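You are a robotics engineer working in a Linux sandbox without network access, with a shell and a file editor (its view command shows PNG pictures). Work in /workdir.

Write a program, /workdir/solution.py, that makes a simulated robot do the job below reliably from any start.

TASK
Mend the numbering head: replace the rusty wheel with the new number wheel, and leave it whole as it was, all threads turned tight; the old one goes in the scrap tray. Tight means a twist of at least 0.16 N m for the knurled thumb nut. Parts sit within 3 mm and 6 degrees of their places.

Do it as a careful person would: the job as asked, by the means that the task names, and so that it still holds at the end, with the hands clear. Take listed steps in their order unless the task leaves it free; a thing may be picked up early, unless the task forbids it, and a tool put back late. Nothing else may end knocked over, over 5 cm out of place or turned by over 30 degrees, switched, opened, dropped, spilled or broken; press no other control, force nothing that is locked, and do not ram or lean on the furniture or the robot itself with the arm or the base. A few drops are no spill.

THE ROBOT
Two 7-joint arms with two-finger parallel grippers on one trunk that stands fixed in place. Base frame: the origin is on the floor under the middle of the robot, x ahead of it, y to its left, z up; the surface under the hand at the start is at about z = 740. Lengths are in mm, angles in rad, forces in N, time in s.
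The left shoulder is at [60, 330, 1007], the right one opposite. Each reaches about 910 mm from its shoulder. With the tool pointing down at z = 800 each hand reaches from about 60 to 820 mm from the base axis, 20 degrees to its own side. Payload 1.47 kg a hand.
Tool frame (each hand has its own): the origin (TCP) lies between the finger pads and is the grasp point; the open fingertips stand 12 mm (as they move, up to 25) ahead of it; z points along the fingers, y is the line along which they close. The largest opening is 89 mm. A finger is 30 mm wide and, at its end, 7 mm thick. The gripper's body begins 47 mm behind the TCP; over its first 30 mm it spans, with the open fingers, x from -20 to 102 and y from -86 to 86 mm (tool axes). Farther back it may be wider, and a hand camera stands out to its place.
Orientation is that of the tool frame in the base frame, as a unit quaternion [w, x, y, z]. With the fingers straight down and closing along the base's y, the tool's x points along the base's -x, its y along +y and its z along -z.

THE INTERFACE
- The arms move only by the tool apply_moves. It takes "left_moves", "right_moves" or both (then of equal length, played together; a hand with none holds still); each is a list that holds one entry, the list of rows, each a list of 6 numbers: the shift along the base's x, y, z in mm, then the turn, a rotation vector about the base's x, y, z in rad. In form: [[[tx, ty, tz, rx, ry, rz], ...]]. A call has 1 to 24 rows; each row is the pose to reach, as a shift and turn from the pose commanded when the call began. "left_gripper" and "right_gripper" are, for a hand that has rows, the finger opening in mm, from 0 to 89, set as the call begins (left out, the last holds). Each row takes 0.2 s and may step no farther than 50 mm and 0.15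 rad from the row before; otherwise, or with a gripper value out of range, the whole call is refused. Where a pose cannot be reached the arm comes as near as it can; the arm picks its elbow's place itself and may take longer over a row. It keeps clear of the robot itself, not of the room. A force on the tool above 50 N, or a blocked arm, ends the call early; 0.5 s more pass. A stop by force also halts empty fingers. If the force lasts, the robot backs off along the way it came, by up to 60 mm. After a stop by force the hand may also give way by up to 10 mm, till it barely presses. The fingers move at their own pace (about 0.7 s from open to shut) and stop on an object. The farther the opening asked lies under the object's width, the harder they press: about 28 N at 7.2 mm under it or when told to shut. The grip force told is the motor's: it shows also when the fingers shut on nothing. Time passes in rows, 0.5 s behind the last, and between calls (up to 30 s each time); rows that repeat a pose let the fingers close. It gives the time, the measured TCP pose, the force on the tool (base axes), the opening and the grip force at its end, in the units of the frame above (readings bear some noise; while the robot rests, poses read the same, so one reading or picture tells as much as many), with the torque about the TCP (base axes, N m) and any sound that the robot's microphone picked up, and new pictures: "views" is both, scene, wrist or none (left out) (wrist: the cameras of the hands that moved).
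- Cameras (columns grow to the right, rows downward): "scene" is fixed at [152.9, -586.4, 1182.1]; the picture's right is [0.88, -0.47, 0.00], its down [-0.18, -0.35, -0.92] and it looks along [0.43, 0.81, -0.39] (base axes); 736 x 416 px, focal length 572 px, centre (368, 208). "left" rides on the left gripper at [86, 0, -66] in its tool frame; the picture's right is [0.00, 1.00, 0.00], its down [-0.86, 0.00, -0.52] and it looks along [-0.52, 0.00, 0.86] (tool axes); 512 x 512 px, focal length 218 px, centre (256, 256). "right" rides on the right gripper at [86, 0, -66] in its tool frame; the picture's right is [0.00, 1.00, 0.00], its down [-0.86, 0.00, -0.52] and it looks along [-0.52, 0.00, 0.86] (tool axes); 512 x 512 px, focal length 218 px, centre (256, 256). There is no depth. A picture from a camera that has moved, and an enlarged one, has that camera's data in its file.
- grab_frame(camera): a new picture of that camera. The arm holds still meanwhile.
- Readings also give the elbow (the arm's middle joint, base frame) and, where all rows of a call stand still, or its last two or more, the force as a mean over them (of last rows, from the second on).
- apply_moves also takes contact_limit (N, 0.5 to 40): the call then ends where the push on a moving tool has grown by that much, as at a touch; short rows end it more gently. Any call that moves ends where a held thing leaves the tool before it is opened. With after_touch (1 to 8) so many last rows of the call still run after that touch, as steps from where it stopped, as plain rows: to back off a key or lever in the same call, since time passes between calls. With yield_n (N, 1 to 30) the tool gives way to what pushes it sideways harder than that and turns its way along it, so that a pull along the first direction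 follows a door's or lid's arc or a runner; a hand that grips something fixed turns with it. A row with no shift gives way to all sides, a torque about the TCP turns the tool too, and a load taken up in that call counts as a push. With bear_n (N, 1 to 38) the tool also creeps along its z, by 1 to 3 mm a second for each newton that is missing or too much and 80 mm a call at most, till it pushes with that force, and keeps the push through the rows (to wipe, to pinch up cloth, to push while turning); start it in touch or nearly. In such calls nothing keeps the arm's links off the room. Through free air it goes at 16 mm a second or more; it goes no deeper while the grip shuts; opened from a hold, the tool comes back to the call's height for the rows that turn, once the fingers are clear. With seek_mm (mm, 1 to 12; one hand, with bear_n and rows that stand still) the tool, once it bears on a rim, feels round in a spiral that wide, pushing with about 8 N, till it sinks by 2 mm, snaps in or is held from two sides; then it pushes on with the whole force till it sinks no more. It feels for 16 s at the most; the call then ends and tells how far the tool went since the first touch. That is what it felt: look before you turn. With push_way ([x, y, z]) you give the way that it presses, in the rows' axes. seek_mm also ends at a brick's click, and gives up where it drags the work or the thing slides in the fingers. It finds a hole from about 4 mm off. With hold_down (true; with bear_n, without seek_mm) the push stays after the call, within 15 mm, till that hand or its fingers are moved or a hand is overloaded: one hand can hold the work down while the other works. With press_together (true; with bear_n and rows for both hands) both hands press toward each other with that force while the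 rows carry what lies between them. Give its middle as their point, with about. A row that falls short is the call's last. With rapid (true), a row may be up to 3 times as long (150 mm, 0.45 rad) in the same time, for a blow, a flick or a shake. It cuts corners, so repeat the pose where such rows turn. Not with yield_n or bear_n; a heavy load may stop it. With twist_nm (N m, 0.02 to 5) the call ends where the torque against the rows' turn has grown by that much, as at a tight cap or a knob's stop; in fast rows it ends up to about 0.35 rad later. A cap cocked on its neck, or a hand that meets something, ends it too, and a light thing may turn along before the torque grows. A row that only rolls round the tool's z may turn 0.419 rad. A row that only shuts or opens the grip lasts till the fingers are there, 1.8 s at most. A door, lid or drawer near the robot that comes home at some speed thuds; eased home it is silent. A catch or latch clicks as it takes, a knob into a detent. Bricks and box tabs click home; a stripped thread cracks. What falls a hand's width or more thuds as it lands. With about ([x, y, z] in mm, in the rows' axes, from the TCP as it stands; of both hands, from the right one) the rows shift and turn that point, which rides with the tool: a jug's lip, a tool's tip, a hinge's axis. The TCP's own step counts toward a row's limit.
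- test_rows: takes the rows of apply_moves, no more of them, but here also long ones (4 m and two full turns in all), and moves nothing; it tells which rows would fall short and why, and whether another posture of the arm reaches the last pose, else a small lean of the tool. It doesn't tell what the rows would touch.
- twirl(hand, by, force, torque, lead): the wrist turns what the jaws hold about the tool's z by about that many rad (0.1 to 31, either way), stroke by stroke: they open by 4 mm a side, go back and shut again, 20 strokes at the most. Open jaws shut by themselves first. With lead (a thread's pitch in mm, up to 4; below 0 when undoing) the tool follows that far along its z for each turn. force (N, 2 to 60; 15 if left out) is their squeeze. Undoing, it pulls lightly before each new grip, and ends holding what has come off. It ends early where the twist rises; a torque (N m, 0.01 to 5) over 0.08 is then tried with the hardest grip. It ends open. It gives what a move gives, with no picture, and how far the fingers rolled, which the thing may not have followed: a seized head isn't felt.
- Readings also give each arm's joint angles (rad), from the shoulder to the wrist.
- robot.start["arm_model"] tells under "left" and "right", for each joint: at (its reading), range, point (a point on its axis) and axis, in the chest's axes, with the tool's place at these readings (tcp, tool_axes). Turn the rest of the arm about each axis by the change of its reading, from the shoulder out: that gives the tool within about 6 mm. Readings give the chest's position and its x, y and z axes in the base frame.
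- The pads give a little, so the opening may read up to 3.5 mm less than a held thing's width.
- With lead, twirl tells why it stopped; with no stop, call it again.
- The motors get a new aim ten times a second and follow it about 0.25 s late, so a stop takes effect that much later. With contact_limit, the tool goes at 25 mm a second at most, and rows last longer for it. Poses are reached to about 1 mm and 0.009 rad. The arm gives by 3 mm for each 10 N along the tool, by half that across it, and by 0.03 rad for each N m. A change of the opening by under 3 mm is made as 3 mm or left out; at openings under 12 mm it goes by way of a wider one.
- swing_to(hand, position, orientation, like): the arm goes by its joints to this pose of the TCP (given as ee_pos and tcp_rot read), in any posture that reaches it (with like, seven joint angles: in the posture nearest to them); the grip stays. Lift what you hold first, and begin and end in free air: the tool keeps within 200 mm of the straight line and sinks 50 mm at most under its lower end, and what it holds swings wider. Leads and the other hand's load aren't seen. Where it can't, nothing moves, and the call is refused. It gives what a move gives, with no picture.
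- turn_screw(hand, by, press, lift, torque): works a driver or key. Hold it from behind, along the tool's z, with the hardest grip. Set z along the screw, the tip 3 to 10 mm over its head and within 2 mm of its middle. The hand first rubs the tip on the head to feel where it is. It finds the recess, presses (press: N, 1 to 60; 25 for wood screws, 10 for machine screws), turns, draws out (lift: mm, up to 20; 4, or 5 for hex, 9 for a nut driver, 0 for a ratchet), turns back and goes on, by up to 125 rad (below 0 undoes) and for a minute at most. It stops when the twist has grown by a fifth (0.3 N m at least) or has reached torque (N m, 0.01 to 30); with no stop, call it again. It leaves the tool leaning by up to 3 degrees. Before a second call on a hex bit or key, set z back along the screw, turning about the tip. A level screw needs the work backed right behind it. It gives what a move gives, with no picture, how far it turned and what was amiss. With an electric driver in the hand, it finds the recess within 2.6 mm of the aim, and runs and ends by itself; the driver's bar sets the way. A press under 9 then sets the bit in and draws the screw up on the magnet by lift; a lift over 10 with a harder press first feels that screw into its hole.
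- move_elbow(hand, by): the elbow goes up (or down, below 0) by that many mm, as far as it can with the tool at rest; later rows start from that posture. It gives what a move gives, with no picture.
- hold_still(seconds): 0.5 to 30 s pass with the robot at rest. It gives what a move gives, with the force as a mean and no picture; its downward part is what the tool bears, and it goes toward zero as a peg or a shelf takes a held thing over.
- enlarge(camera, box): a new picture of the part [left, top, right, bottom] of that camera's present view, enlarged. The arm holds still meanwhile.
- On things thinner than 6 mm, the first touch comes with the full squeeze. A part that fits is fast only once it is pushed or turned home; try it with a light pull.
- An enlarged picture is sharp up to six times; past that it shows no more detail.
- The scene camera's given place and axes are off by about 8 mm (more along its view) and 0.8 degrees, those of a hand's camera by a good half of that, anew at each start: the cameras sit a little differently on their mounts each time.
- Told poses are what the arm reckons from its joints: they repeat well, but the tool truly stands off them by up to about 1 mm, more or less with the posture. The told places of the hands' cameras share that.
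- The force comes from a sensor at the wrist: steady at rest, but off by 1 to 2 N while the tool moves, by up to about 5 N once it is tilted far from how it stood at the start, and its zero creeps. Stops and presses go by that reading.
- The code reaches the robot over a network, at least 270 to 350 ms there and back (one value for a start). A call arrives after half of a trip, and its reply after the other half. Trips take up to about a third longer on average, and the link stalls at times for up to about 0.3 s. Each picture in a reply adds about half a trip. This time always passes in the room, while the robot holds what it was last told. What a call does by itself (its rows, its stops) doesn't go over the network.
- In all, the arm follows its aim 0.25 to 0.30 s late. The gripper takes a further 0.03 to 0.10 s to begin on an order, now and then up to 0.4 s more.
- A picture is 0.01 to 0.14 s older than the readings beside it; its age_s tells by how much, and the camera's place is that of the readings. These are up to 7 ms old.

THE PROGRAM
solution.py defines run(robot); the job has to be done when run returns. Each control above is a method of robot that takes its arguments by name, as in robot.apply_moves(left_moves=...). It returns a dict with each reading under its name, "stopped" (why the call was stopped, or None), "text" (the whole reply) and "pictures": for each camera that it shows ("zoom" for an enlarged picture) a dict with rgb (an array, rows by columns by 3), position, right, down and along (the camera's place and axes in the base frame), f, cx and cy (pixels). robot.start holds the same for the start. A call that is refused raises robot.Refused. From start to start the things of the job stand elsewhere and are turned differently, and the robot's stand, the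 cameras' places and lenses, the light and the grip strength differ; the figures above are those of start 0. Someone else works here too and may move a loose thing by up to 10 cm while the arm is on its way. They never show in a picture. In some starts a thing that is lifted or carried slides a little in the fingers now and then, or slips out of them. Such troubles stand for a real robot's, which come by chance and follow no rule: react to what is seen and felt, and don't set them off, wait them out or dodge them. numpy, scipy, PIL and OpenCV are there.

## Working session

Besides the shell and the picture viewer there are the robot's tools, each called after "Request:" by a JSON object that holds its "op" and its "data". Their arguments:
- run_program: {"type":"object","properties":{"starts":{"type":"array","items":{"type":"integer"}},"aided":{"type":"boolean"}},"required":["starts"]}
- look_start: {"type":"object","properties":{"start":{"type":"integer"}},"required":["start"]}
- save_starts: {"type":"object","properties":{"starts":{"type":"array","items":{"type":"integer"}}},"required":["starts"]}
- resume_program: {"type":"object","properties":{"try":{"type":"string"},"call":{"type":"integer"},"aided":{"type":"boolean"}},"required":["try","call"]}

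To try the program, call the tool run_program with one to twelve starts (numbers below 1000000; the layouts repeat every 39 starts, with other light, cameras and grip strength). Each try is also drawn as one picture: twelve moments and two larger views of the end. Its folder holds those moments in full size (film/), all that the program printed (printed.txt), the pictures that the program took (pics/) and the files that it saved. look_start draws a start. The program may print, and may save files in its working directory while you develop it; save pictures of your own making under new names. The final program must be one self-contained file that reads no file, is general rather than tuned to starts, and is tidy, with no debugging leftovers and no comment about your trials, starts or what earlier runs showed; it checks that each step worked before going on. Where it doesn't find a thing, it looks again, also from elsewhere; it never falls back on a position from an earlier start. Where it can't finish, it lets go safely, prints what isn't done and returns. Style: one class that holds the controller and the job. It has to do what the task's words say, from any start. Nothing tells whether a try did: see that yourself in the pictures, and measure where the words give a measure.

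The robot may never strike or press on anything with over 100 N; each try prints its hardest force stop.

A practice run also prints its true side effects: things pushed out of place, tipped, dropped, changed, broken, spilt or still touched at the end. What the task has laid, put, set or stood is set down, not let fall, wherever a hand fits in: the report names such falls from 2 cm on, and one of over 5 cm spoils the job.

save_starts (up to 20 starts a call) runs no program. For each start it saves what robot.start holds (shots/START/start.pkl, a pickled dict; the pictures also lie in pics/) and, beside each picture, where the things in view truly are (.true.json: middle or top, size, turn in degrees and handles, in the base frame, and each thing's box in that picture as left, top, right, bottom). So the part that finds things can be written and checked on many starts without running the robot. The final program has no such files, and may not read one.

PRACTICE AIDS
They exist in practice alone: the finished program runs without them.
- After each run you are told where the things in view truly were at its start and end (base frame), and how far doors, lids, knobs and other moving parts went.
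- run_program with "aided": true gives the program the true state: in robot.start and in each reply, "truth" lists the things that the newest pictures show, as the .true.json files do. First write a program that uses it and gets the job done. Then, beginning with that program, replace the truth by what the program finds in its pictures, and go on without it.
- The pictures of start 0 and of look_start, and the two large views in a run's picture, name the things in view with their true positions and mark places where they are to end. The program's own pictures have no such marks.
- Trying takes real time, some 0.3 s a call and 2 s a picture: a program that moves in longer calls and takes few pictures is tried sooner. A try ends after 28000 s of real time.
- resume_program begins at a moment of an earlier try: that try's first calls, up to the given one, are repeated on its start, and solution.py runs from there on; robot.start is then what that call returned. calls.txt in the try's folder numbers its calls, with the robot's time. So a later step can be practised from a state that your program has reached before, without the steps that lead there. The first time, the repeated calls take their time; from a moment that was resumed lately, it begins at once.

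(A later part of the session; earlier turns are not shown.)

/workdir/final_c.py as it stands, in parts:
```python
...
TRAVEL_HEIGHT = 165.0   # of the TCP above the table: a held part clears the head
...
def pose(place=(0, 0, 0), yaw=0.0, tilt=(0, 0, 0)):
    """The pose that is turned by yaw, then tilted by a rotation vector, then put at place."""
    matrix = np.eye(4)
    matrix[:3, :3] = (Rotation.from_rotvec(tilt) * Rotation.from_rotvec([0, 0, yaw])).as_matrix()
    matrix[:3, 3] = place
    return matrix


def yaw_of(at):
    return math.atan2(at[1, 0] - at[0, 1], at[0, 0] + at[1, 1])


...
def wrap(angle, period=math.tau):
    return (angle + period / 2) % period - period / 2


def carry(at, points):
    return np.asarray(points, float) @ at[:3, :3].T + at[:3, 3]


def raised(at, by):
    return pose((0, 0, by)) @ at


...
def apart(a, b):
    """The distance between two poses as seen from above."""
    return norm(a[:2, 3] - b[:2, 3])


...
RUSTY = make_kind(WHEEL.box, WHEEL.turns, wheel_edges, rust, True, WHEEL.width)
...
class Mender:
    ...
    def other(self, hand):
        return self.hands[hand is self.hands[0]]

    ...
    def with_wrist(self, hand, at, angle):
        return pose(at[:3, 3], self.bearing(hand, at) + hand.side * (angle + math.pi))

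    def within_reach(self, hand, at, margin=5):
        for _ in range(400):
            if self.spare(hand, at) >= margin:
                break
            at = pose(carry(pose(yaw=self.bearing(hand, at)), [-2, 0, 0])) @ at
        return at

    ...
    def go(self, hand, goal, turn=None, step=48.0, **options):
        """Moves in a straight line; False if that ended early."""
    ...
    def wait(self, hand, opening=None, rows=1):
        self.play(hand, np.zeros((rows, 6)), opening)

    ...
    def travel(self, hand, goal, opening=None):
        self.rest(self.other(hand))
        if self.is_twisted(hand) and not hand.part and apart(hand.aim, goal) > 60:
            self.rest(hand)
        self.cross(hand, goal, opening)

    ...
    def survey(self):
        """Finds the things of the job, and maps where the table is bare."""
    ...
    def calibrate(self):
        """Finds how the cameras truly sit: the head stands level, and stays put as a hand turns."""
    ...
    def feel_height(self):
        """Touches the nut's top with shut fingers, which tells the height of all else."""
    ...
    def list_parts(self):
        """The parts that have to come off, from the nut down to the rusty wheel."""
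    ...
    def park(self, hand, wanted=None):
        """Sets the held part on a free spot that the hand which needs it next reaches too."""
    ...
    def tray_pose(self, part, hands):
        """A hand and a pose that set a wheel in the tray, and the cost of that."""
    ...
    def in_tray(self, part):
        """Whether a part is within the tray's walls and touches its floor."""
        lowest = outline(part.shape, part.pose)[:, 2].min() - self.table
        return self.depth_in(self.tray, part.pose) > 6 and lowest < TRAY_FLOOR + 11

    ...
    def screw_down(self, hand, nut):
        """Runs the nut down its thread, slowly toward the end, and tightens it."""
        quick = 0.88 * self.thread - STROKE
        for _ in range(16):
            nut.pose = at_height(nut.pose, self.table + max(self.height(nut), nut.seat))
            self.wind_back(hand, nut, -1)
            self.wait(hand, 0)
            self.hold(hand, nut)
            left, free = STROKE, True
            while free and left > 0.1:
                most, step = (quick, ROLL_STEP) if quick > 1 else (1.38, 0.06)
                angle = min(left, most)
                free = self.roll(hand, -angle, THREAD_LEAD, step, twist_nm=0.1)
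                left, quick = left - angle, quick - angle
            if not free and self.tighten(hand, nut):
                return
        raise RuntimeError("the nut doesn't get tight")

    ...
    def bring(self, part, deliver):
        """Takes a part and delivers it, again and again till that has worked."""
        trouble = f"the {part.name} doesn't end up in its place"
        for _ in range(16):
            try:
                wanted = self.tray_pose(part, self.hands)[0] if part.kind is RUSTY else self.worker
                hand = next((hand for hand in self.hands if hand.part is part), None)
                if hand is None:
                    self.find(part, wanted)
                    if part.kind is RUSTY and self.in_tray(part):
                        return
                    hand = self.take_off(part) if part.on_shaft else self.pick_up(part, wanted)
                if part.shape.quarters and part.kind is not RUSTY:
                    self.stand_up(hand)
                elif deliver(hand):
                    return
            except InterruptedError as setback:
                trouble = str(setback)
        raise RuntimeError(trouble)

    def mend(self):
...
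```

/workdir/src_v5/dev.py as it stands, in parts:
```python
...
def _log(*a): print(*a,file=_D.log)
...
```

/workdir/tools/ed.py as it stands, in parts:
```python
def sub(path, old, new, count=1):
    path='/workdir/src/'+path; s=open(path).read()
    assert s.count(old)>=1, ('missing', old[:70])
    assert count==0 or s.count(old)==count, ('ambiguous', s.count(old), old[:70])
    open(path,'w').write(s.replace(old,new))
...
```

Request:
{"op": "run_program", "data": {"starts": [195012,195024,195025,195026,195027,195028,195029,195030,195031,195032,195033,195034]}}

```text
start 195012: the program ran to its end; ended at 613 s after 303 calls; force stops 0; side effects: nh worn was dropped, not set down; picture: runs/041_start195012/film.png
truly, at the start (base frame, mm): numbering head stand middle [548.0, -62.0, 796.0], turned -163.0 degrees; number wheel middle [546.0, -54.0, 778.0], turned -163.0 degrees; number wheel middle [546.0, -54.0, 790.0], turned -163.0 degrees; number wheel middle [546.0, -54.0, 802.0], turned -163.0 degrees; new number wheel middle [633.0, -316.0, 746.0], turned 26.0 degrees; number wheel middle [546.0, -54.0, 826.0], turned -163.0 degrees; end plate middle [551.0, -68.0, 836.0], turned -163.0 degrees; knurled thumb nut middle [546.0, -54.0, 849.0], turned -163.0 degrees; rusty wheel middle [546.0, -54.0, 814.0], turned -163.0 degrees; scrap top [705.0, 140.0, 744.0], turned -100.0 degrees; scrap tray middle [705.0, 140.0, 751.0], turned -100.0 degrees
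truly, at the end (base frame, mm): numbering head stand middle [549.0, -62.0, 796.0], turned -163.0 degrees; number wheel middle [546.0, -54.0, 778.0], turned -163.0 degrees; number wheel middle [546.0, -54.0, 790.0], turned -163.0 degrees; number wheel middle [546.0, -54.0, 802.0], turned -163.0 degrees; new number wheel middle [547.0, -54.0, 814.0], turned -163.0 degrees; number wheel middle [546.0, -54.0, 826.0], turned -163.0 degrees; end plate middle [551.0, -68.0, 836.0], turned -163.0 degrees; knurled thumb nut middle [546.0, -54.0, 849.0], turned 16.0 degrees; rusty wheel middle [710.0, 142.0, 750.0], turned 148.0 degrees; scrap top [705.0, 140.0, 744.0], turned -100.0 degrees
The head is mended and its nut is tight; the rusty wheel is in the scrap tray.

start 195024: the program ran to its end; ended at 600 s after 301 calls; force stops 0; side effects: none; picture: runs/041_start195024/film.png
truly, at the start (base frame, mm): numbering head stand middle [522.0, 38.0, 796.0], turned -144.0 degrees; number wheel middle [517.0, 44.0, 778.0], turned -144.0 degrees; number wheel middle [517.0, 44.0, 790.0], turned -144.0 degrees; number wheel middle [517.0, 44.0, 802.0], turned -144.0 degrees; new number wheel middle [601.0, -255.0, 746.0], turned -87.0 degrees; number wheel middle [517.0, 44.0, 826.0], turned -144.0 degrees; end plate middle [526.0, 32.0, 836.0], turned -144.0 degrees; knurled thumb nut middle [517.0, 44.0, 849.0], turned -144.0 degrees; rusty wheel middle [517.0, 44.0, 814.0], turned -144.0 degrees; scrap top [635.0, 260.0, 744.0], turned -84.0 degrees
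truly, at the end (base frame, mm): numbering head stand middle [522.0, 38.0, 796.0], turned -144.0 degrees; number wheel middle [517.0, 44.0, 778.0], turned -144.0 degrees; number wheel middle [517.0, 44.0, 790.0], turned -144.0 degrees; number wheel middle [517.0, 44.0, 802.0], turned -144.0 degrees; new number wheel middle [518.0, 44.0, 814.0], turned -144.0 degrees; number wheel middle [517.0, 44.0, 826.0], turned -144.0 degrees; end plate middle [526.0, 33.0, 836.0], turned -144.0 degrees; knurled thumb nut middle [517.0, 44.0, 849.0], turned -63.0 degrees; rusty wheel middle [638.0, 259.0, 750.0], turned -97.0 degrees; scrap top [635.0, 260.0, 744.0], turned -84.0 degrees; scrap tray middle [635.0, 260.0, 751.0], turned -84.0 degrees
The head is mended and its nut is tight; the rusty wheel is in the scrap tray.

start 195025: the program ran to its end; ended at 824 s after 395 calls; force stops 0; side effects: none; picture: runs/041_start195025/film.png
truly, at the start (base frame, mm): numbering head stand middle [455.0, -192.0, 796.0], turned -133.0 degrees; number wheel middle [449.0, -187.0, 778.0], turned -133.0 degrees; number wheel middle [449.0, -187.0, 790.0], turned -133.0 degrees; number wheel middle [449.0, -187.0, 802.0], turned -133.0 degrees; new number wheel middle [675.0, -44.0, 746.0], turned -167.0 degrees; number wheel middle [449.0, -187.0, 826.0], turned -133.0 degrees; end plate middle [460.0, -197.0, 836.0], turned -133.0 degrees; knurled thumb nut middle [449.0, -187.0, 849.0], turned -133.0 degrees; rusty wheel middle [449.0, -187.0, 814.0], turned -133.0 degrees; scrap top [560.0, 84.0, 744.0], turned -90.0 degrees; scrap tray middle [560.0, 84.0, 751.0], turned -90.0 degrees
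truly, at the end (base frame, mm): numbering head stand middle [455.0, -192.0, 796.0], turned -133.0 degrees; number wheel middle [449.0, -187.0, 778.0], turned -133.0 degrees; number wheel middle [449.0, -187.0, 790.0], turned -133.0 degrees; number wheel middle [449.0, -187.0, 802.0], turned -133.0 degrees; new number wheel middle [449.0, -186.0, 814.0], turned -133.0 degrees; number wheel middle [449.0, -186.0, 826.0], turned -133.0 degrees; end plate middle [460.0, -197.0, 836.0], turned -133.0 degrees; knurled thumb nut middle [449.0, -187.0, 849.0], turned 3.0 degrees; rusty wheel middle [564.0, 83.0, 750.0], turned -72.0 degrees; scrap top [560.0, 84.0, 744.0], turned -90.0 degrees
The head is mended and its nut is tight; the rusty wheel is in the scrap tray.

start 195026: the program ran to its end; ended at 582 s after 283 calls; force stops 0; side effects: none; picture: runs/041_start195026/film.png
truly, at the start (base frame, mm): numbering head stand middle [508.0, -85.0, 796.0], turned -41.0 degrees; number wheel middle [503.0, -91.0, 778.0], turned -41.0 degrees; number wheel middle [503.0, -91.0, 790.0], turned -41.0 degrees; number wheel middle [503.0, -91.0, 802.0], turned -41.0 degrees; new number wheel middle [552.0, -313.0, 746.0], turned -80.0 degrees; number wheel middle [503.0, -91.0, 826.0], turned -41.0 degrees; end plate middle [513.0, -80.0, 836.0], turned -41.0 degrees; knurled thumb nut middle [503.0, -91.0, 849.0], turned -41.0 degrees; rusty wheel middle [503.0, -91.0, 814.0], turned -41.0 degrees; scrap top [598.0, 188.0, 744.0], turned -82.0 degrees; scrap tray middle [598.0, 188.0, 751.0], turned -82.0 degrees
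truly, at the end (base frame, mm): numbering head stand middle [508.0, -85.0, 796.0], turned -41.0 degrees; number wheel middle [503.0, -91.0, 778.0], turned -41.0 degrees; number wheel middle [503.0, -91.0, 790.0], turned -41.0 degrees; number wheel middle [503.0, -91.0, 802.0], turned -41.0 degrees; new number wheel middle [503.0, -91.0, 814.0], turned -41.0 degrees; number wheel middle [503.0, -91.0, 826.0], turned -41.0 degrees; end plate middle [513.0, -80.0, 836.0], turned -41.0 degrees; knurled thumb nut middle [503.0, -91.0, 849.0], turned -38.0 degrees; rusty wheel middle [601.0, 186.0, 750.0], turned -62.0 degrees; scrap top [598.0, 188.0, 744.0], turned -82.0 degrees
The head is mended and its nut is tight; the rusty wheel is in the scrap tray.

start 195027: the program ran to its end; ended at 551 s after 274 calls; force stops 0; side effects: none; picture: runs/041_start195027/film.png
truly, at the start (base frame, mm): numbering head stand middle [642.0, -233.0, 796.0], turned -120.0 degrees; number wheel middle [635.0, -228.0, 778.0], turned -120.0 degrees; number wheel middle [635.0, -228.0, 790.0], turned -120.0 degrees; number wheel middle [635.0, -228.0, 802.0], turned -120.0 degrees; new number wheel middle [534.0, -394.0, 746.0], turned 179.0 degrees; number wheel middle [635.0, -228.0, 826.0], turned -120.0 degrees; end plate middle [648.0, -236.0, 836.0], turned -120.0 degrees; knurled thumb nut middle [635.0, -228.0, 849.0], turned -120.0 degrees; rusty wheel middle [635.0, -228.0, 814.0], turned -120.0 degrees; scrap top [621.0, 7.0, 744.0], turned -93.0 degrees; scrap tray middle [621.0, 7.0, 751.0], turned -93.0 degrees
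truly, at the end (base frame, mm): numbering head stand middle [642.0, -233.0, 796.0], turned -120.0 degrees; number wheel middle [635.0, -229.0, 778.0], turned -120.0 degrees; number wheel middle [635.0, -229.0, 790.0], turned -120.0 degrees; number wheel middle [635.0, -229.0, 802.0], turned -120.0 degrees; new number wheel middle [635.0, -228.0, 814.0], turned -120.0 degrees; number wheel middle [635.0, -228.0, 826.0], turned -120.0 degrees; end plate middle [648.0, -236.0, 836.0], turned -120.0 degrees; knurled thumb nut middle [635.0, -229.0, 849.0], turned -37.0 degrees; rusty wheel middle [623.0, 7.0, 750.0], turned -108.0 degrees; scrap top [621.0, 7.0, 744.0], turned -93.0 degrees
The head is mended and its nut is tight; the rusty wheel is in the scrap tray.

start 195028: the program ran to its end; ended at 600 s after 299 calls; force stops 0; side effects: none; picture: runs/041_start195028/film.png
truly, at the start (base frame, mm): numbering head stand middle [705.0, -51.0, 796.0], turned -117.0 degrees; number wheel middle [698.0, -48.0, 778.0], turned -117.0 degrees; number wheel middle [698.0, -48.0, 790.0], turned -117.0 degrees; number wheel middle [698.0, -48.0, 802.0], turned -117.0 degrees; new number wheel middle [650.0, -243.0, 746.0], turned -69.0 degrees; number wheel middle [698.0, -48.0, 826.0], turned -117.0 degrees; end plate middle [711.0, -55.0, 836.0], turned -117.0 degrees; knurled thumb nut middle [698.0, -48.0, 849.0], turned -117.0 degrees; rusty wheel middle [698.0, -48.0, 814.0], turned -117.0 degrees; scrap top [707.0, 127.0, 744.0], turned -99.0 degrees; scrap tray middle [707.0, 127.0, 751.0], turned -99.0 degrees
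truly, at the end (base frame, mm): numbering head stand middle [705.0, -51.0, 796.0], turned -117.0 degrees; number wheel middle [698.0, -48.0, 778.0], turned -117.0 degrees; number wheel middle [698.0, -48.0, 790.0], turned -117.0 degrees; number wheel middle [698.0, -48.0, 802.0], turned -117.0 degrees; new number wheel middle [698.0, -47.0, 814.0], turned -117.0 degrees; number wheel middle [698.0, -48.0, 826.0], turned -117.0 degrees; end plate middle [712.0, -54.0, 836.0], turned -117.0 degrees; knurled thumb nut middle [698.0, -48.0, 849.0], turned -8.0 degrees; rusty wheel middle [710.0, 125.0, 750.0], turned -124.0 degrees; scrap top [707.0, 127.0, 744.0], turned -99.0 degrees
The head is mended and its nut is tight; the rusty wheel is in the scrap tray.

start 195029: the program ran to its end; ended at 554 s after 280 calls; force stops 0; side effects: none; picture: runs/041_start195029/film.png
truly, at the start (base frame, mm): numbering head stand middle [448.0, -16.0, 796.0], turned -80.0 degrees; number wheel middle [440.0, -17.0, 778.0], turned -80.0 degrees; number wheel middle [440.0, -17.0, 790.0], turned -80.0 degrees; number wheel middle [440.0, -17.0, 802.0], turned -80.0 degrees; new number wheel middle [688.0, -202.0, 746.0], turned -7.0 degrees; number wheel middle [440.0, -17.0, 826.0], turned -80.0 degrees; end plate middle [455.0, -14.0, 836.0], turned -80.0 degrees; knurled thumb nut middle [440.0, -17.0, 849.0], turned -80.0 degrees; rusty wheel middle [440.0, -17.0, 814.0], turned -80.0 degrees; scrap top [607.0, 245.0, 744.0], turned -86.0 degrees; scrap tray middle [607.0, 245.0, 751.0], turned -86.0 degrees
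truly, at the end (base frame, mm): numbering head stand middle [448.0, -16.0, 796.0], turned -80.0 degrees; number wheel middle [440.0, -17.0, 778.0], turned -80.0 degrees; number wheel middle [440.0, -17.0, 790.0], turned -80.0 degrees; number wheel middle [440.0, -17.0, 802.0], turned -80.0 degrees; new number wheel middle [440.0, -17.0, 814.0], turned -80.0 degrees; number wheel middle [440.0, -17.0, 826.0], turned -80.0 degrees; end plate middle [455.0, -14.0, 836.0], turned -80.0 degrees; knurled thumb nut middle [440.0, -17.0, 849.0], turned 19.0 degrees; rusty wheel middle [611.0, 246.0, 750.0], turned -109.0 degrees; scrap top [607.0, 245.0, 744.0], turned -86.0 degrees; scrap tray middle [607.0, 245.0, 751.0], turned -86.0 degrees
The head is mended and its nut is tight; the rusty wheel is in the scrap tray.

start 195030: the program ran to its end; ended at 533 s after 270 calls; force stops 0; side effects: none; picture: runs/041_start195030/film.png
truly, at the start (base frame, mm): numbering head stand middle [607.0, 266.0, 796.0], turned -54.0 degrees; number wheel middle [600.0, 261.0, 778.0], turned -54.0 degrees; number wheel middle [600.0, 261.0, 790.0], turned -54.0 degrees; number wheel middle [600.0, 261.0, 802.0], turned -54.0 degrees; new number wheel middle [618.0, 36.0, 746.0], turned -21.0 degrees; number wheel middle [600.0, 261.0, 826.0], turned -54.0 degrees; end plate middle [612.0, 270.0, 836.0], turned -54.0 degrees; knurled thumb nut middle [600.0, 261.0, 849.0], turned -54.0 degrees; rusty wheel middle [600.0, 261.0, 814.0], turned -54.0 degrees; scrap top [569.0, 567.0, 744.0], turned -86.0 degrees; scrap tray middle [569.0, 567.0, 751.0], turned -86.0 degrees
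truly, at the end (base frame, mm): numbering head stand middle [607.0, 266.0, 796.0], turned -54.0 degrees; number wheel middle [600.0, 261.0, 778.0], turned -54.0 degrees; number wheel middle [600.0, 261.0, 790.0], turned -54.0 degrees; number wheel middle [600.0, 261.0, 802.0], turned -54.0 degrees; new number wheel middle [600.0, 261.0, 814.0], turned -55.0 degrees; number wheel middle [601.0, 261.0, 826.0], turned -54.0 degrees; end plate middle [613.0, 270.0, 836.0], turned -54.0 degrees; knurled thumb nut middle [600.0, 261.0, 849.0], turned -51.0 degrees; rusty wheel middle [566.0, 567.0, 750.0], turned 113.0 degrees; scrap tray middle [569.0, 567.0, 751.0], turned -86.0 degrees
The head is mended and its nut is tight; the rusty wheel is in the scrap tray.

start 195031: the program ran to its end; ended at 564 s after 284 calls; force stops 0; side effects: none; picture: runs/041_start195031/film.png
truly, at the start (base frame, mm): numbering head stand middle [494.0, 131.0, 796.0], turned -75.0 degrees; number wheel middle [486.0, 129.0, 778.0], turned -75.0 degrees; number wheel middle [486.0, 129.0, 790.0], turned -75.0 degrees; number wheel middle [486.0, 129.0, 802.0], turned -75.0 degrees; new number wheel middle [428.0, -42.0, 746.0], turned 179.0 degrees; number wheel middle [486.0, 129.0, 826.0], turned -75.0 degrees; end plate middle [501.0, 132.0, 836.0], turned -75.0 degrees; knurled thumb nut middle [486.0, 129.0, 849.0], turned -75.0 degrees; rusty wheel middle [486.0, 129.0, 814.0], turned -75.0 degrees; scrap top [602.0, 297.0, 744.0], turned -92.0 degrees; scrap tray middle [602.0, 297.0, 751.0], turned -92.0 degrees
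truly, at the end (base frame, mm): numbering head stand middle [494.0, 131.0, 796.0], turned -75.0 degrees; number wheel middle [486.0, 129.0, 778.0], turned -75.0 degrees; number wheel middle [486.0, 129.0, 790.0], turned -75.0 degrees; number wheel middle [486.0, 129.0, 802.0], turned -75.0 degrees; new number wheel middle [486.0, 129.0, 814.0], turned -76.0 degrees; number wheel middle [486.0, 129.0, 826.0], turned -76.0 degrees; end plate middle [500.0, 132.0, 836.0], turned -75.0 degrees; knurled thumb nut middle [486.0, 129.0, 849.0], turned -79.0 degrees; rusty wheel middle [603.0, 298.0, 750.0], turned -83.0 degrees; scrap top [602.0, 297.0, 744.0], turned -92.0 degrees; scrap tray middle [602.0, 297.0, 751.0], turned -92.0 degrees
The head is mended and its nut is tight; the rusty wheel is in the scrap tray.

start 195032: the program ran to its end; ended at 577 s after 291 calls; force stops 0; side effects: none; picture: runs/041_start195032/film.png
truly, at the start (base frame, mm): numbering head stand middle [681.0, 170.0, 796.0], turned -51.0 degrees; number wheel middle [675.0, 165.0, 778.0], turned -51.0 degrees; number wheel middle [675.0, 165.0, 790.0], turned -51.0 degrees; number wheel middle [675.0, 165.0, 802.0], turned -51.0 degrees; new number wheel middle [752.0, -90.0, 746.0], turned -54.0 degrees; number wheel middle [675.0, 165.0, 826.0], turned -51.0 degrees; end plate middle [687.0, 175.0, 836.0], turned -51.0 degrees; knurled thumb nut middle [675.0, 165.0, 849.0], turned -51.0 degrees; rusty wheel middle [675.0, 165.0, 814.0], turned -51.0 degrees; scrap top [584.0, 405.0, 744.0], turned -76.0 degrees; scrap tray middle [584.0, 405.0, 751.0], turned -76.0 degrees
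truly, at the end (base frame, mm): numbering head stand middle [681.0, 170.0, 796.0], turned -51.0 degrees; number wheel middle [675.0, 165.0, 778.0], turned -51.0 degrees; number wheel middle [675.0, 165.0, 790.0], turned -51.0 degrees; number wheel middle [675.0, 165.0, 802.0], turned -51.0 degrees; new number wheel middle [675.0, 165.0, 814.0], turned -51.0 degrees; number wheel middle [675.0, 165.0, 826.0], turned -51.0 degrees; end plate middle [687.0, 174.0, 836.0], turned -51.0 degrees; knurled thumb nut middle [675.0, 165.0, 849.0], turned -71.0 degrees; rusty wheel middle [586.0, 408.0, 750.0], turned -63.0 degrees; scrap top [584.0, 405.0, 744.0], turned -76.0 degrees; scrap tray middle [584.0, 405.0, 751.0], turned -76.0 degrees
The head is mended and its nut is tight; the rusty wheel is in the scrap tray.

start 195033: the program ran to its end; ended at 513 s after 264 calls; force stops 0; side effects: none; picture: runs/041_start195033/film.png
truly, at the start (base frame, mm): numbering head stand middle [662.0, 365.0, 796.0], turned -45.0 degrees; number wheel middle [656.0, 360.0, 778.0], turned -45.0 degrees; number wheel middle [656.0, 360.0, 790.0], turned -45.0 degrees; number wheel middle [656.0, 360.0, 802.0], turned -45.0 degrees; new number wheel middle [637.0, 161.0, 746.0], turned -25.0 degrees; number wheel middle [656.0, 360.0, 826.0], turned -45.0 degrees; end plate middle [667.0, 370.0, 836.0], turned -45.0 degrees; knurled thumb nut middle [656.0, 360.0, 849.0], turned -45.0 degrees; rusty wheel middle [656.0, 360.0, 814.0], turned -45.0 degrees; scrap top [612.0, 543.0, 744.0], turned -93.0 degrees; scrap tray middle [612.0, 543.0, 751.0], turned -93.0 degrees
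truly, at the end (base frame, mm): numbering head stand middle [662.0, 365.0, 796.0], turned -45.0 degrees; number wheel middle [656.0, 360.0, 778.0], turned -45.0 degrees; number wheel middle [656.0, 360.0, 790.0], turned -45.0 degrees; number wheel middle [656.0, 360.0, 802.0], turned -45.0 degrees; new number wheel middle [656.0, 359.0, 814.0], turned -45.0 degrees; number wheel middle [657.0, 360.0, 826.0], turned -45.0 degrees; end plate middle [667.0, 370.0, 836.0], turned -45.0 degrees; knurled thumb nut middle [656.0, 360.0, 849.0], turned -58.0 degrees; rusty wheel middle [610.0, 544.0, 750.0], turned 72.0 degrees; scrap top [612.0, 543.0, 744.0], turned -93.0 degrees; scrap tray middle [612.0, 543.0, 751.0], turned -93.0 degrees
The head is mended and its nut is tight; the rusty wheel is in the scrap tray.

start 195034: the program ran to its end; ended at 539 s after 279 calls; force stops 0; side effects: none; picture: runs/041_start195034/film.png
truly, at the start (base frame, mm): numbering head stand middle [607.0, 1.0, 796.0], turned -121.0 degrees; number wheel middle [600.0, 5.0, 778.0], turned -121.0 degrees; number wheel middle [600.0, 5.0, 790.0], turned -121.0 degrees; number wheel middle [600.0, 5.0, 802.0], turned -121.0 degrees; new number wheel middle [600.0, -199.0, 746.0], turned 74.0 degrees; number wheel middle [600.0, 5.0, 826.0], turned -121.0 degrees; end plate middle [613.0, -3.0, 836.0], turned -121.0 degrees; knurled thumb nut middle [600.0, 5.0, 849.0], turned -121.0 degrees; rusty wheel middle [600.0, 5.0, 814.0], turned -121.0 degrees; scrap top [658.0, 166.0, 744.0], turned -95.0 degrees; scrap tray middle [658.0, 166.0, 751.0], turned -95.0 degrees
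truly, at the end (base frame, mm): numbering head stand middle [607.0, 1.0, 796.0], turned -121.0 degrees; number wheel middle [600.0, 5.0, 778.0], turned -121.0 degrees; number wheel middle [600.0, 5.0, 790.0], turned -121.0 degrees; number wheel middle [600.0, 5.0, 802.0], turned -121.0 degrees; new number wheel middle [601.0, 5.0, 814.0], turned -121.0 degrees; number wheel middle [601.0, 5.0, 826.0], turned -121.0 degrees; end plate middle [614.0, -2.0, 836.0], turned -120.0 degrees; knurled thumb nut middle [600.0, 5.0, 849.0], turned 0.0 degrees; rusty wheel middle [659.0, 168.0, 750.0], turned -155.0 degrees; scrap top [658.0, 166.0, 744.0], turned -95.0 degrees
The head is mended and its nut is tight; the rusty wheel is in the scrap tray.
```

```bash
cd /workdir && ls runs/041_start195012/ runs/041_start195012/pics | head -100 | tr '\n' ' '; cat runs/041_start195012/printed.txt; sed -n 100,190p runs/041_start195012/calls.txt | cut -c1-120 | awk '{printf "%s | ", $0} NR%4==0{print ""}'; cat tools/sheet.py
```

```text
runs/041_start195012/: calls.txt film film.png pics printed.txt solution.py  runs/041_start195012/pics: 000_left.json 000_left.png 000_right.json 000_right.png 000_scene.json 000_scene.png 003_left.json 003_left.png 004_right.json 004_right.png 005_left.json 005_left.png 007_zoom.json 007_zoom.png 008_left.json 008_left.png 009_zoom.json 009_zoom.png 010_left.json 010_left.png 011_zoom.json 011_zoom.png 012_zoom.json 012_zoom.png 014_zoom.json 014_zoom.png 015_zoom.json 015_zoom.png 017_zoom.json 017_zoom.png 018_right.json 018_right.png 020_zoom.json 020_zoom.png 024_zoom.json 024_zoom.png 028_zoom.json 028_zoom.png 030_zoom.json 030_zoom.png 033_zoom.json 033_zoom.png 042_zoom.json 042_zoom.png 044_zoom.json 044_zoom.png 045_zoom.json 045_zoom.png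 098_zoom.json 098_zoom.png 106_zoom.json 106_zoom.png 107_zoom.json 107_zoom.png 115_zoom.json 115_zoom.png 123_zoom.json 123_zoom.png 124_zoom.json 124_zoom.png 132_zoom.json 132_zoom.png 142_zoom.json 142_zoom.png 143_zoom.json 143_zoom.png 151_zoom.json 151_zoom.png 160_left.json 160_left.png 161_zoom.json 161_zoom.png 164_zoom.json 164_zoom.png 171_left.json 171_left.png 172_zoom.json 172_zoom.png 173_zoom.json 173_zoom.png 178_left.json 178_left.png 179_zoom.json 179_zoom.png 180_left.json 180_left.png 181_zoom.json 181_zoom.png 184_right.json 184_right.png 185_zoom.json The head is mended and its nut is tight; the rusty wheel is in the scrap tray.
100 197.0 s apply_moves | 101 198.1 s apply_moves | 102 200.5 s apply_moves | 103 202.6 s apply_moves | 
104 204.9 s apply_moves | 105 206.0 s apply_moves | 106 206.3 s enlarge | 107 209.7 s apply_moves | 
108 212.2 s apply_moves | 109 214.7 s apply_moves | 110 216.0 s apply_moves | 111 217.3 s apply_moves | 
112 220.2 s apply_moves | 113 222.6 s apply_moves | 114 223.0 s enlarge | 115 223.5 s enlarge | 
116 227.1 s apply_moves | 117 228.2 s apply_moves | 118 230.9 s apply_moves | 119 232.9 s apply_moves | 
120 235.8 s apply_moves | 121 236.9 s apply_moves | 122 237.5 s enlarge | 123 239.9 s apply_moves | 
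124 241.6 s apply_moves | 125 244.2 s apply_moves | 126 245.5 s apply_moves | 127 247.6 s apply_moves | 
128 251.8 s apply_moves | 129 255.5 s apply_moves | 130 255.9 s grab_frame | 131 256.4 s enlarge | 
132 259.3 s apply_moves | 133 264.9 s apply_moves | 134 265.2 s enlarge | 135 266.7 s apply_moves | 
136 268.4 s apply_moves | 137 269.9 s apply_moves | 138 272.0 s apply_moves | 139 274.4 s apply_moves | 
140 274.8 s grab_frame | 141 275.4 s enlarge | 142 276.0 s enlarge | 143 278.0 s apply_moves | 
144 279.7 s apply_moves | 145 281.7 s apply_moves | 146 282.0 s grab_frame | 147 282.8 s enlarge | 
148 283.4 s grab_frame | 149 284.0 s enlarge | 150 287.3 s apply_moves | 151 289.7 s apply_moves | 
152 290.1 s grab_frame | 153 290.6 s enlarge | 154 293.0 s apply_moves | 155 298.6 s apply_moves | 
156 299.0 s enlarge | 157 301.2 s apply_moves | 158 306.1 s apply_moves | 159 308.4 s apply_moves | 
160 314.1 s apply_moves | 161 314.4 s enlarge | 162 315.9 s apply_moves | 163 317.5 s apply_moves | 
164 319.4 s apply_moves | 165 321.5 s apply_moves | 166 321.8 s enlarge | 167 327.1 s apply_moves | 
168 328.5 s apply_moves | 169 328.8 s enlarge | 170 329.4 s enlarge | 171 330.0 s enlarge | 
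172 331.8 s apply_moves | 173 333.8 s apply_moves | 174 338.7 s apply_moves | 175 340.3 s apply_moves | 
176 345.2 s apply_moves | 177 347.1 s apply_moves | 178 348.8 s apply_moves | 179 350.5 s apply_moves | 
180 351.6 s apply_moves | 181 351.9 s enlarge | 182 352.5 s enlarge | 183 356.7 s apply_moves | 
184 357.1 s grab_frame | 185 357.6 s enlarge | 186 359.8 s apply_moves | 187 365.4 s apply_moves | 
188 365.8 s enlarge | 189 367.5 s apply_moves | 190 369.2 s apply_moves | """sheet.py out run from to [size]: contact sheet of a try's enlarged pictures between two times"""
import sys,glob,cv2,numpy as np
out,run,a,b=sys.argv[1:5]; S=int(sys.argv[5]) if len(sys.argv)>5 else 120
T={int(l.split()[0]):float(l.split()[1]) for l in open(f'/workdir/runs/{run}/calls.txt')}
ims=[]
for f in sorted(glob.glob(f'/workdir/runs/{run}/pics/*.png')):
    n=int(f.split('/')[-1].split('_')[0])
    if float(a)<=T.get(n,0)<=float(b):
        im=cv2.resize(cv2.imread(f),(S,S),interpolation=cv2.INTER_AREA); cv2.putText(im,f'{n} {T.get(n,0):.0f}s',(2,12),0,0.42,(0,255,255),1); ims.append(im)
C=1320//S
ims+=[np.zeros((S,S,3),np.uint8)]*(-len(ims)%C)
cv2.imwrite(f'/workdir/view/{out}.png',np.vstack([np.hstack(ims[i:i+C]) for i in range(0,len(ims),C)]))
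```

View /workdir/runs/041_start195012/film.png

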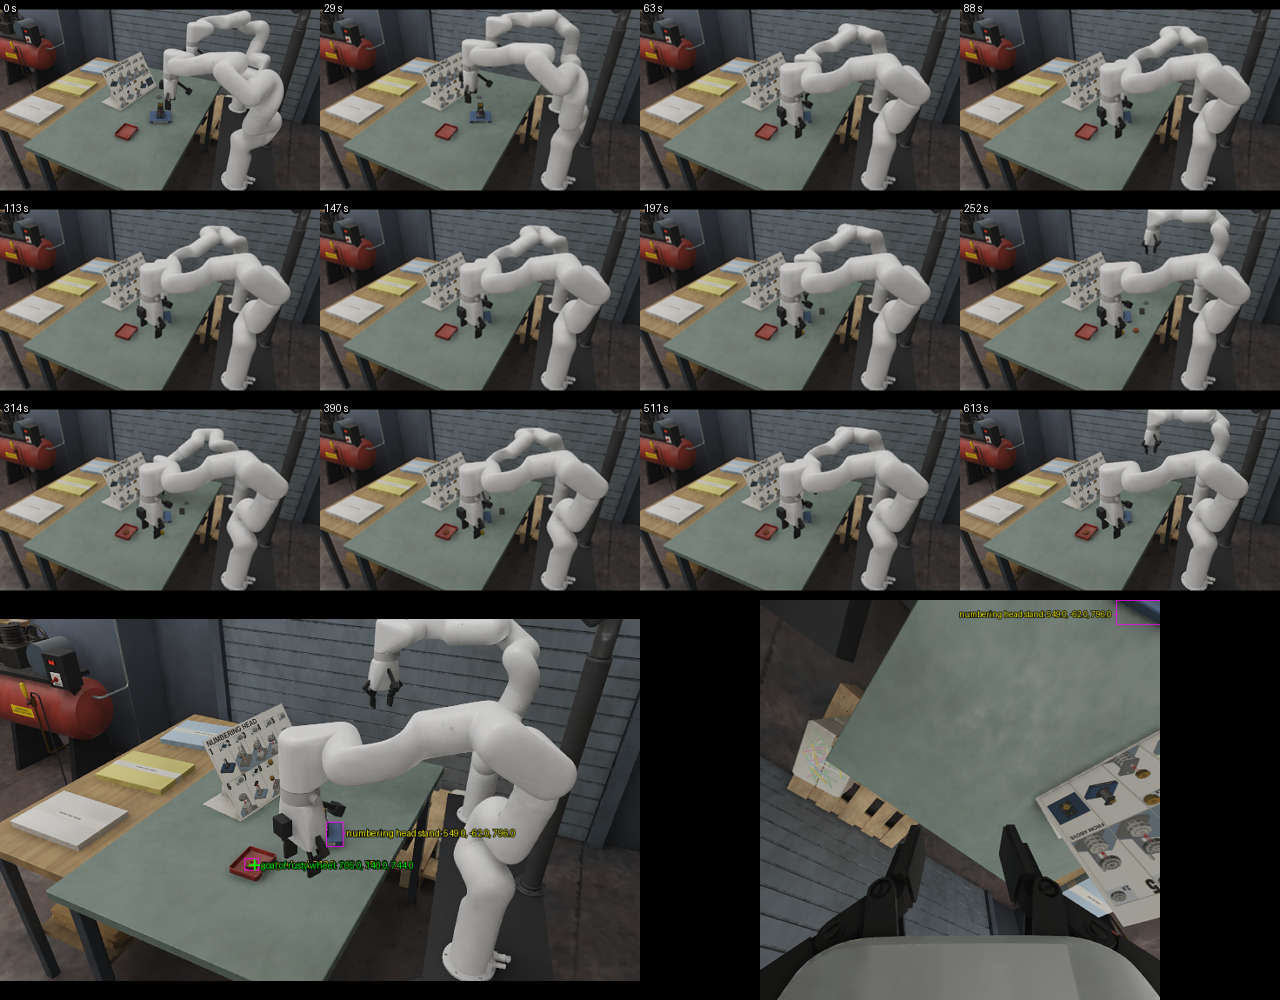

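```bash
cd /workdir && python3 - <<'E'
import cv2,glob,numpy as np
fs=[f for f in sorted(glob.glob('runs/041_start195012/pics/*.png')) if 160<=int(f.split('/')[-1].split('_')[0])<=181]
ims=[]
for f in fs:
    im=cv2.resize(cv2.imread(f),(260,260),interpolation=cv2.INTER_AREA); cv2.putText(im,f.split('/')[-1],(2,12),0,0.42,(0,255,255),1); ims.append(im)
ims+=[np.zeros_like(ims[0])]*(-len(ims)%5)
cv2.imwrite('view/a1.png',np.vstack([np.hstack(ims[i:i+5]) for i in range(0,len(ims),5)]))
E
```

```text
(no output)
```

View /workdir/view/a1.png

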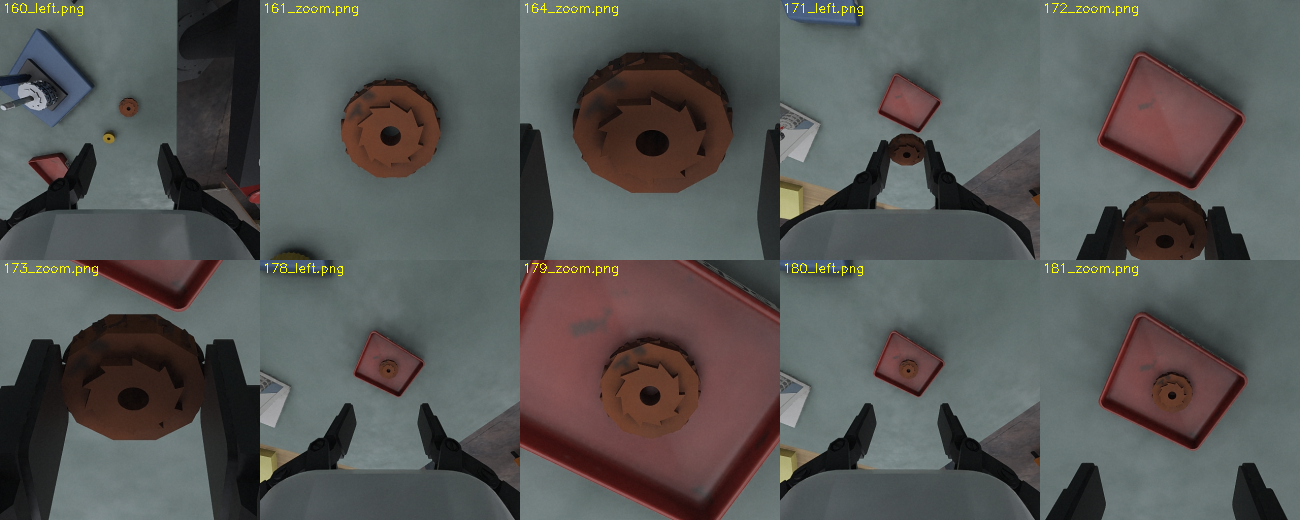

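```bash
cd /workdir && cat src/exp3.py src/exp5.py
```

```text
class Exp(Dev):
    """drops parts round the head and the tray"""
    def true(s,part):
        for cam in ('scene','left','right'):
            for t in s.robot.grab_frame(camera=cam).get('truth',[]):
                if 'centre' in t and t['name'][:3]==part.name.replace('thumb','knurl')[:3]:
                    c=carry(inv((s.tray if part.kind is RUSTY else s.head).pose),t['centre']); return '%.0f,%.0f,%.0f/%.0f'%(*c,t['tilt'])
    def got(s,hand):
        part=hand.part
        if hand is s.worker and s.see_held(hand) and s.is_square(part,hand.grip): return True
        s.park(hand); return False
    def drop(s,hand,rng):
        part=hand.part; a=rng.uniform(0,math.tau); r=rng.uniform(15,95); c=s.head.pose
        if part.kind is RUSTY: c,r=s.tray.pose,rng.uniform(35,75)
        at=s.with_wrist(hand,c@pose((r*math.cos(a),r*math.sin(a),TRAVEL_HEIGHT)),rng.uniform(-2.7,2.7))
        if rng.random()<0.5: at=pose(at[:3,3],yaw_of(s.head.pose))
        try:
            s.travel(hand,at); at=hand.aim; hand.part=None; part.dropped=True
            if rng.random()<0.5: s.go(hand,s.within_reach(hand,pose((*rng.uniform(-70,70,2),0))@at),opening=part.kind.width+15)
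            else: s.wait(hand,part.kind.width+15)
            part.on_shaft=apart(part.pose,s.head.pose)<40; s.wait(hand,rows=4)
        except InterruptedError: pass
        t=s.true(part); _log('== DROP',part.name,t); _D.events.clear(); s.blocked.clear(); part.drags=0; print(t,end=' ')
    def series(s,part,n,rng):
        print(part.name[:3],end=': ')
        try:
            for k in range(n):
                if part.kind is RUSTY:
                    s.in_tray=lambda p:False; s.bring(part,lambda h:s.drop(h,rng) or True); del s.in_tray; s.bring(part,s.scrap); print('>',s.true(part),end=' ')
                else:
                    if k==0: s.bring(part,s.got)
                    s.drop(s.worker,rng); s.bring(part,s.got)
                print(f'ok{len(_D.events) or ""};',end=' ')
            if part.kind is not RUSTY: s.bring(part,s.park)
        except RuntimeError as e:
            print('FAIL',_D.calls,str(e)[-22:]); _log('== FAIL',e); vars(s).pop('in_tray',0)
            for h in s.hands: s.withdraw(h)
    def mend(s):
        s.survey(); s.calibrate(); s.feel_height(); rng=np.random.default_rng(int(s.head.pose[0,3]*1000))
        nut,plate,top,rusty=s.list_parts()
        s.series(nut,4,rng); s.bring(plate,s.park); s.bring(top,s.park); s.series(rusty,3,rng); s.series(s.new,5,rng)
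        print(); _D.events.clear(); s.to_do=[]; raise RuntimeError('end')
Dev=Exp

class Exp(Dev):
    """stands the plate on its edge; drops it over the shaft"""
    def true(s,part):
        for cam in (s.worker.name,'scene'):
            T=[t for t in s.robot.grab_frame(camera=cam).get('truth',[]) if 'centre' in t and t['name'][:7]==part.name.replace('thumb n','knurled')[:7]]
            if T: return '%.0f,%.0f,%.0f/%.0f'%(*carry(inv(s.head.pose),T[0]['centre']),T[0]['tilt'])
    def got(s,hand):
        part=hand.part
        if hand is s.worker and s.see_held(hand) and s.is_square(part,hand.grip): return True
        s.park(hand); return False
    def told(s,part):
        t=s.true(part); _log('== DROP',part.name,t); _D.events.clear(); s.blocked.clear(); part.drags=0; print(t,end=' '); return True
    def drop(s,hand):
        part,rng=hand.part,s.rng
        a=rng.uniform(0,math.tau); r=rng.uniform(0,3.3)**2
        if part.kind is NUT: a,r=rng.normal(0,.3),rng.uniform(10,25)
        at=s.head.pose@pose((r*math.cos(a),r*math.sin(a),0),rng.normal(0,.25))@inv(hand.grip); s.travel(hand,at)
        s.go(hand,raised(hand.aim,-rng.uniform(0,14)-8*(part.kind is NUT))); hand.part=None; part.dropped=part.on_shaft=True; s.wait(hand,part.kind.width+15,rows=6)
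        return s.told(part)
    def edge(s,hand):
        part=hand.part
        if not s.got(hand): return False
        place=s.turning_place(hand)
        at=min([place@pose(yaw=w*math.pi/2)@pose((-15,0,0))@inv(hand.grip) for w in(1,-1)],key=lambda a:abs(s.wrist_turn(hand,a)))
        s.set_down(hand,at)
        e=place@pose((-18,0,0)); grasp=e@leaning((22,0,1.3),MOST_LEAN)@pose(-3*UP)
        s.travel(hand,grasp,80); s.go(hand,raised(grasp,25)); s.grip(hand,part,grasp)
        tipped=e@pose(tilt=(0,-math.pi/2,0))@inv(e)@grasp
        s.go(hand,raised(grasp,18)); s.go(hand,raised(tipped,18)); s.lower(hand,raised(tipped,-3),5)
        s.let_go(hand,PLAY); s.rise(hand); part.dropped=True; part.pose=level(pose(s.rng.normal(0,25,3))@part.pose,s.table)
        return s.told(part)
    def series(s,part,acts):
        print(part.name[:3],end=': ')
        try:
            for act in acts:
                s.bring(part,lambda h:s.got(h) and act(h)); s.bring(part,s.got); print(f'ok{len(_D.events) or ""};',end=' ')
            s.bring(part,s.park)
        except RuntimeError as e:
            print('FAIL',_D.calls,str(e)[-22:]); _log('== FAIL',e)
            for h in s.hands: s.withdraw(h)
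    def mend(s):
        s.survey(); s.calibrate(); s.feel_height(); s.rng=np.random.default_rng(int(s.head.pose[0,3]*1000))
        nut,plate,top,rusty=s.list_parts()
        s.series(nut,[s.drop]*2); s.series(plate,[s.drop]*6)
        print(); _D.events.clear(); s.to_do=[]; raise RuntimeError('end')
Dev=Exp
```

```bash
cd /workdir
python3 - <<'E'
import sys; sys.path.insert(0,'tools')
from ed import sub
sub('job.py','''        for _ in range(16):
            try:
                wanted = self.tray_pose''','''        for attempt in range(16):
            try:
                wanted = self.tray_pose''')
sub('job.py','''                    if part.kind is RUSTY and self.in_tray(part):
                        return
''','''                    if attempt > 7 and part.kind is RUSTY and self.in_tray(part):
                        print("The rusty wheel can't be set down anew; it stays in the tray.")
                        return
''')
sub('job.py','''                trouble = str(setback)
''','''                trouble = str(setback)
                print(f"Trying again: {trouble}.")
''')
E
cat > src/exp7.py <<'E'

_p=print
def print(*a,**k):
    if not (a and str(a[0]).startswith('Trying')): _p(*a,**k)
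class Exp(Dev):
    """drops the rusty wheel into the tray"""
    def true(s,part):
        for cam in ('left','right','scene'):
            T=s.robot.grab_frame(camera=cam).get('truth',[])
            for t in T:
                if 'centre' in t and t['name'][:3]=='rus': return '%.0f,%.0f,%.0f/%.0f'%(*carry(inv(s.tray.pose),t['centre']),t['tilt'])
    def drop(s,hand,rng):
        part=hand.part
        if s.tray_pose(part,s.hands)[0] is not hand: s.park(hand,s.other(hand)); return False
        at=s.with_wrist(hand,s.tray.pose@pose((rng.uniform(-30,30),rng.uniform(-40,40),TRAVEL_HEIGHT)),rng.uniform(-2.7,2.7))
        s.travel(hand,at); s.go(hand,s.within_reach(hand,raised(at,-rng.uniform(0,70)))); hand.part=None; part.dropped=True
        s.wait(hand,part.kind.width+15,rows=5)
        t=s.true(part); _log('== DROP',part.name,t); _D.events.clear(); s.blocked.clear(); part.drags=0; print(t,end=' '); return True
    def mend(s):
        s.survey(); s.calibrate(); s.feel_height(); rng=np.random.default_rng(int(s.head.pose[0,3]*1000))
        *above,part=s.list_parts()
        for p in above: s.bring(p,s.park)
        for k in range(6):
            s.bring(part,lambda h:s.drop(h,rng)); t0=s.tray.pose; s.bring(part,s.scrap)
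            print('>',s.true(part),f'e{len(_D.events)} tray{apart(t0,s.tray.pose):.0f}/{math.degrees(wrap(yaw_of(inv(t0)@s.tray.pose),math.pi)):.0f};',end=' ')
        print(); _D.events.clear(); s.to_do=[]; raise RuntimeError('end')
Dev=Exp
E
python3 tools/build.py dev exp7
```

```text
(no output)
```

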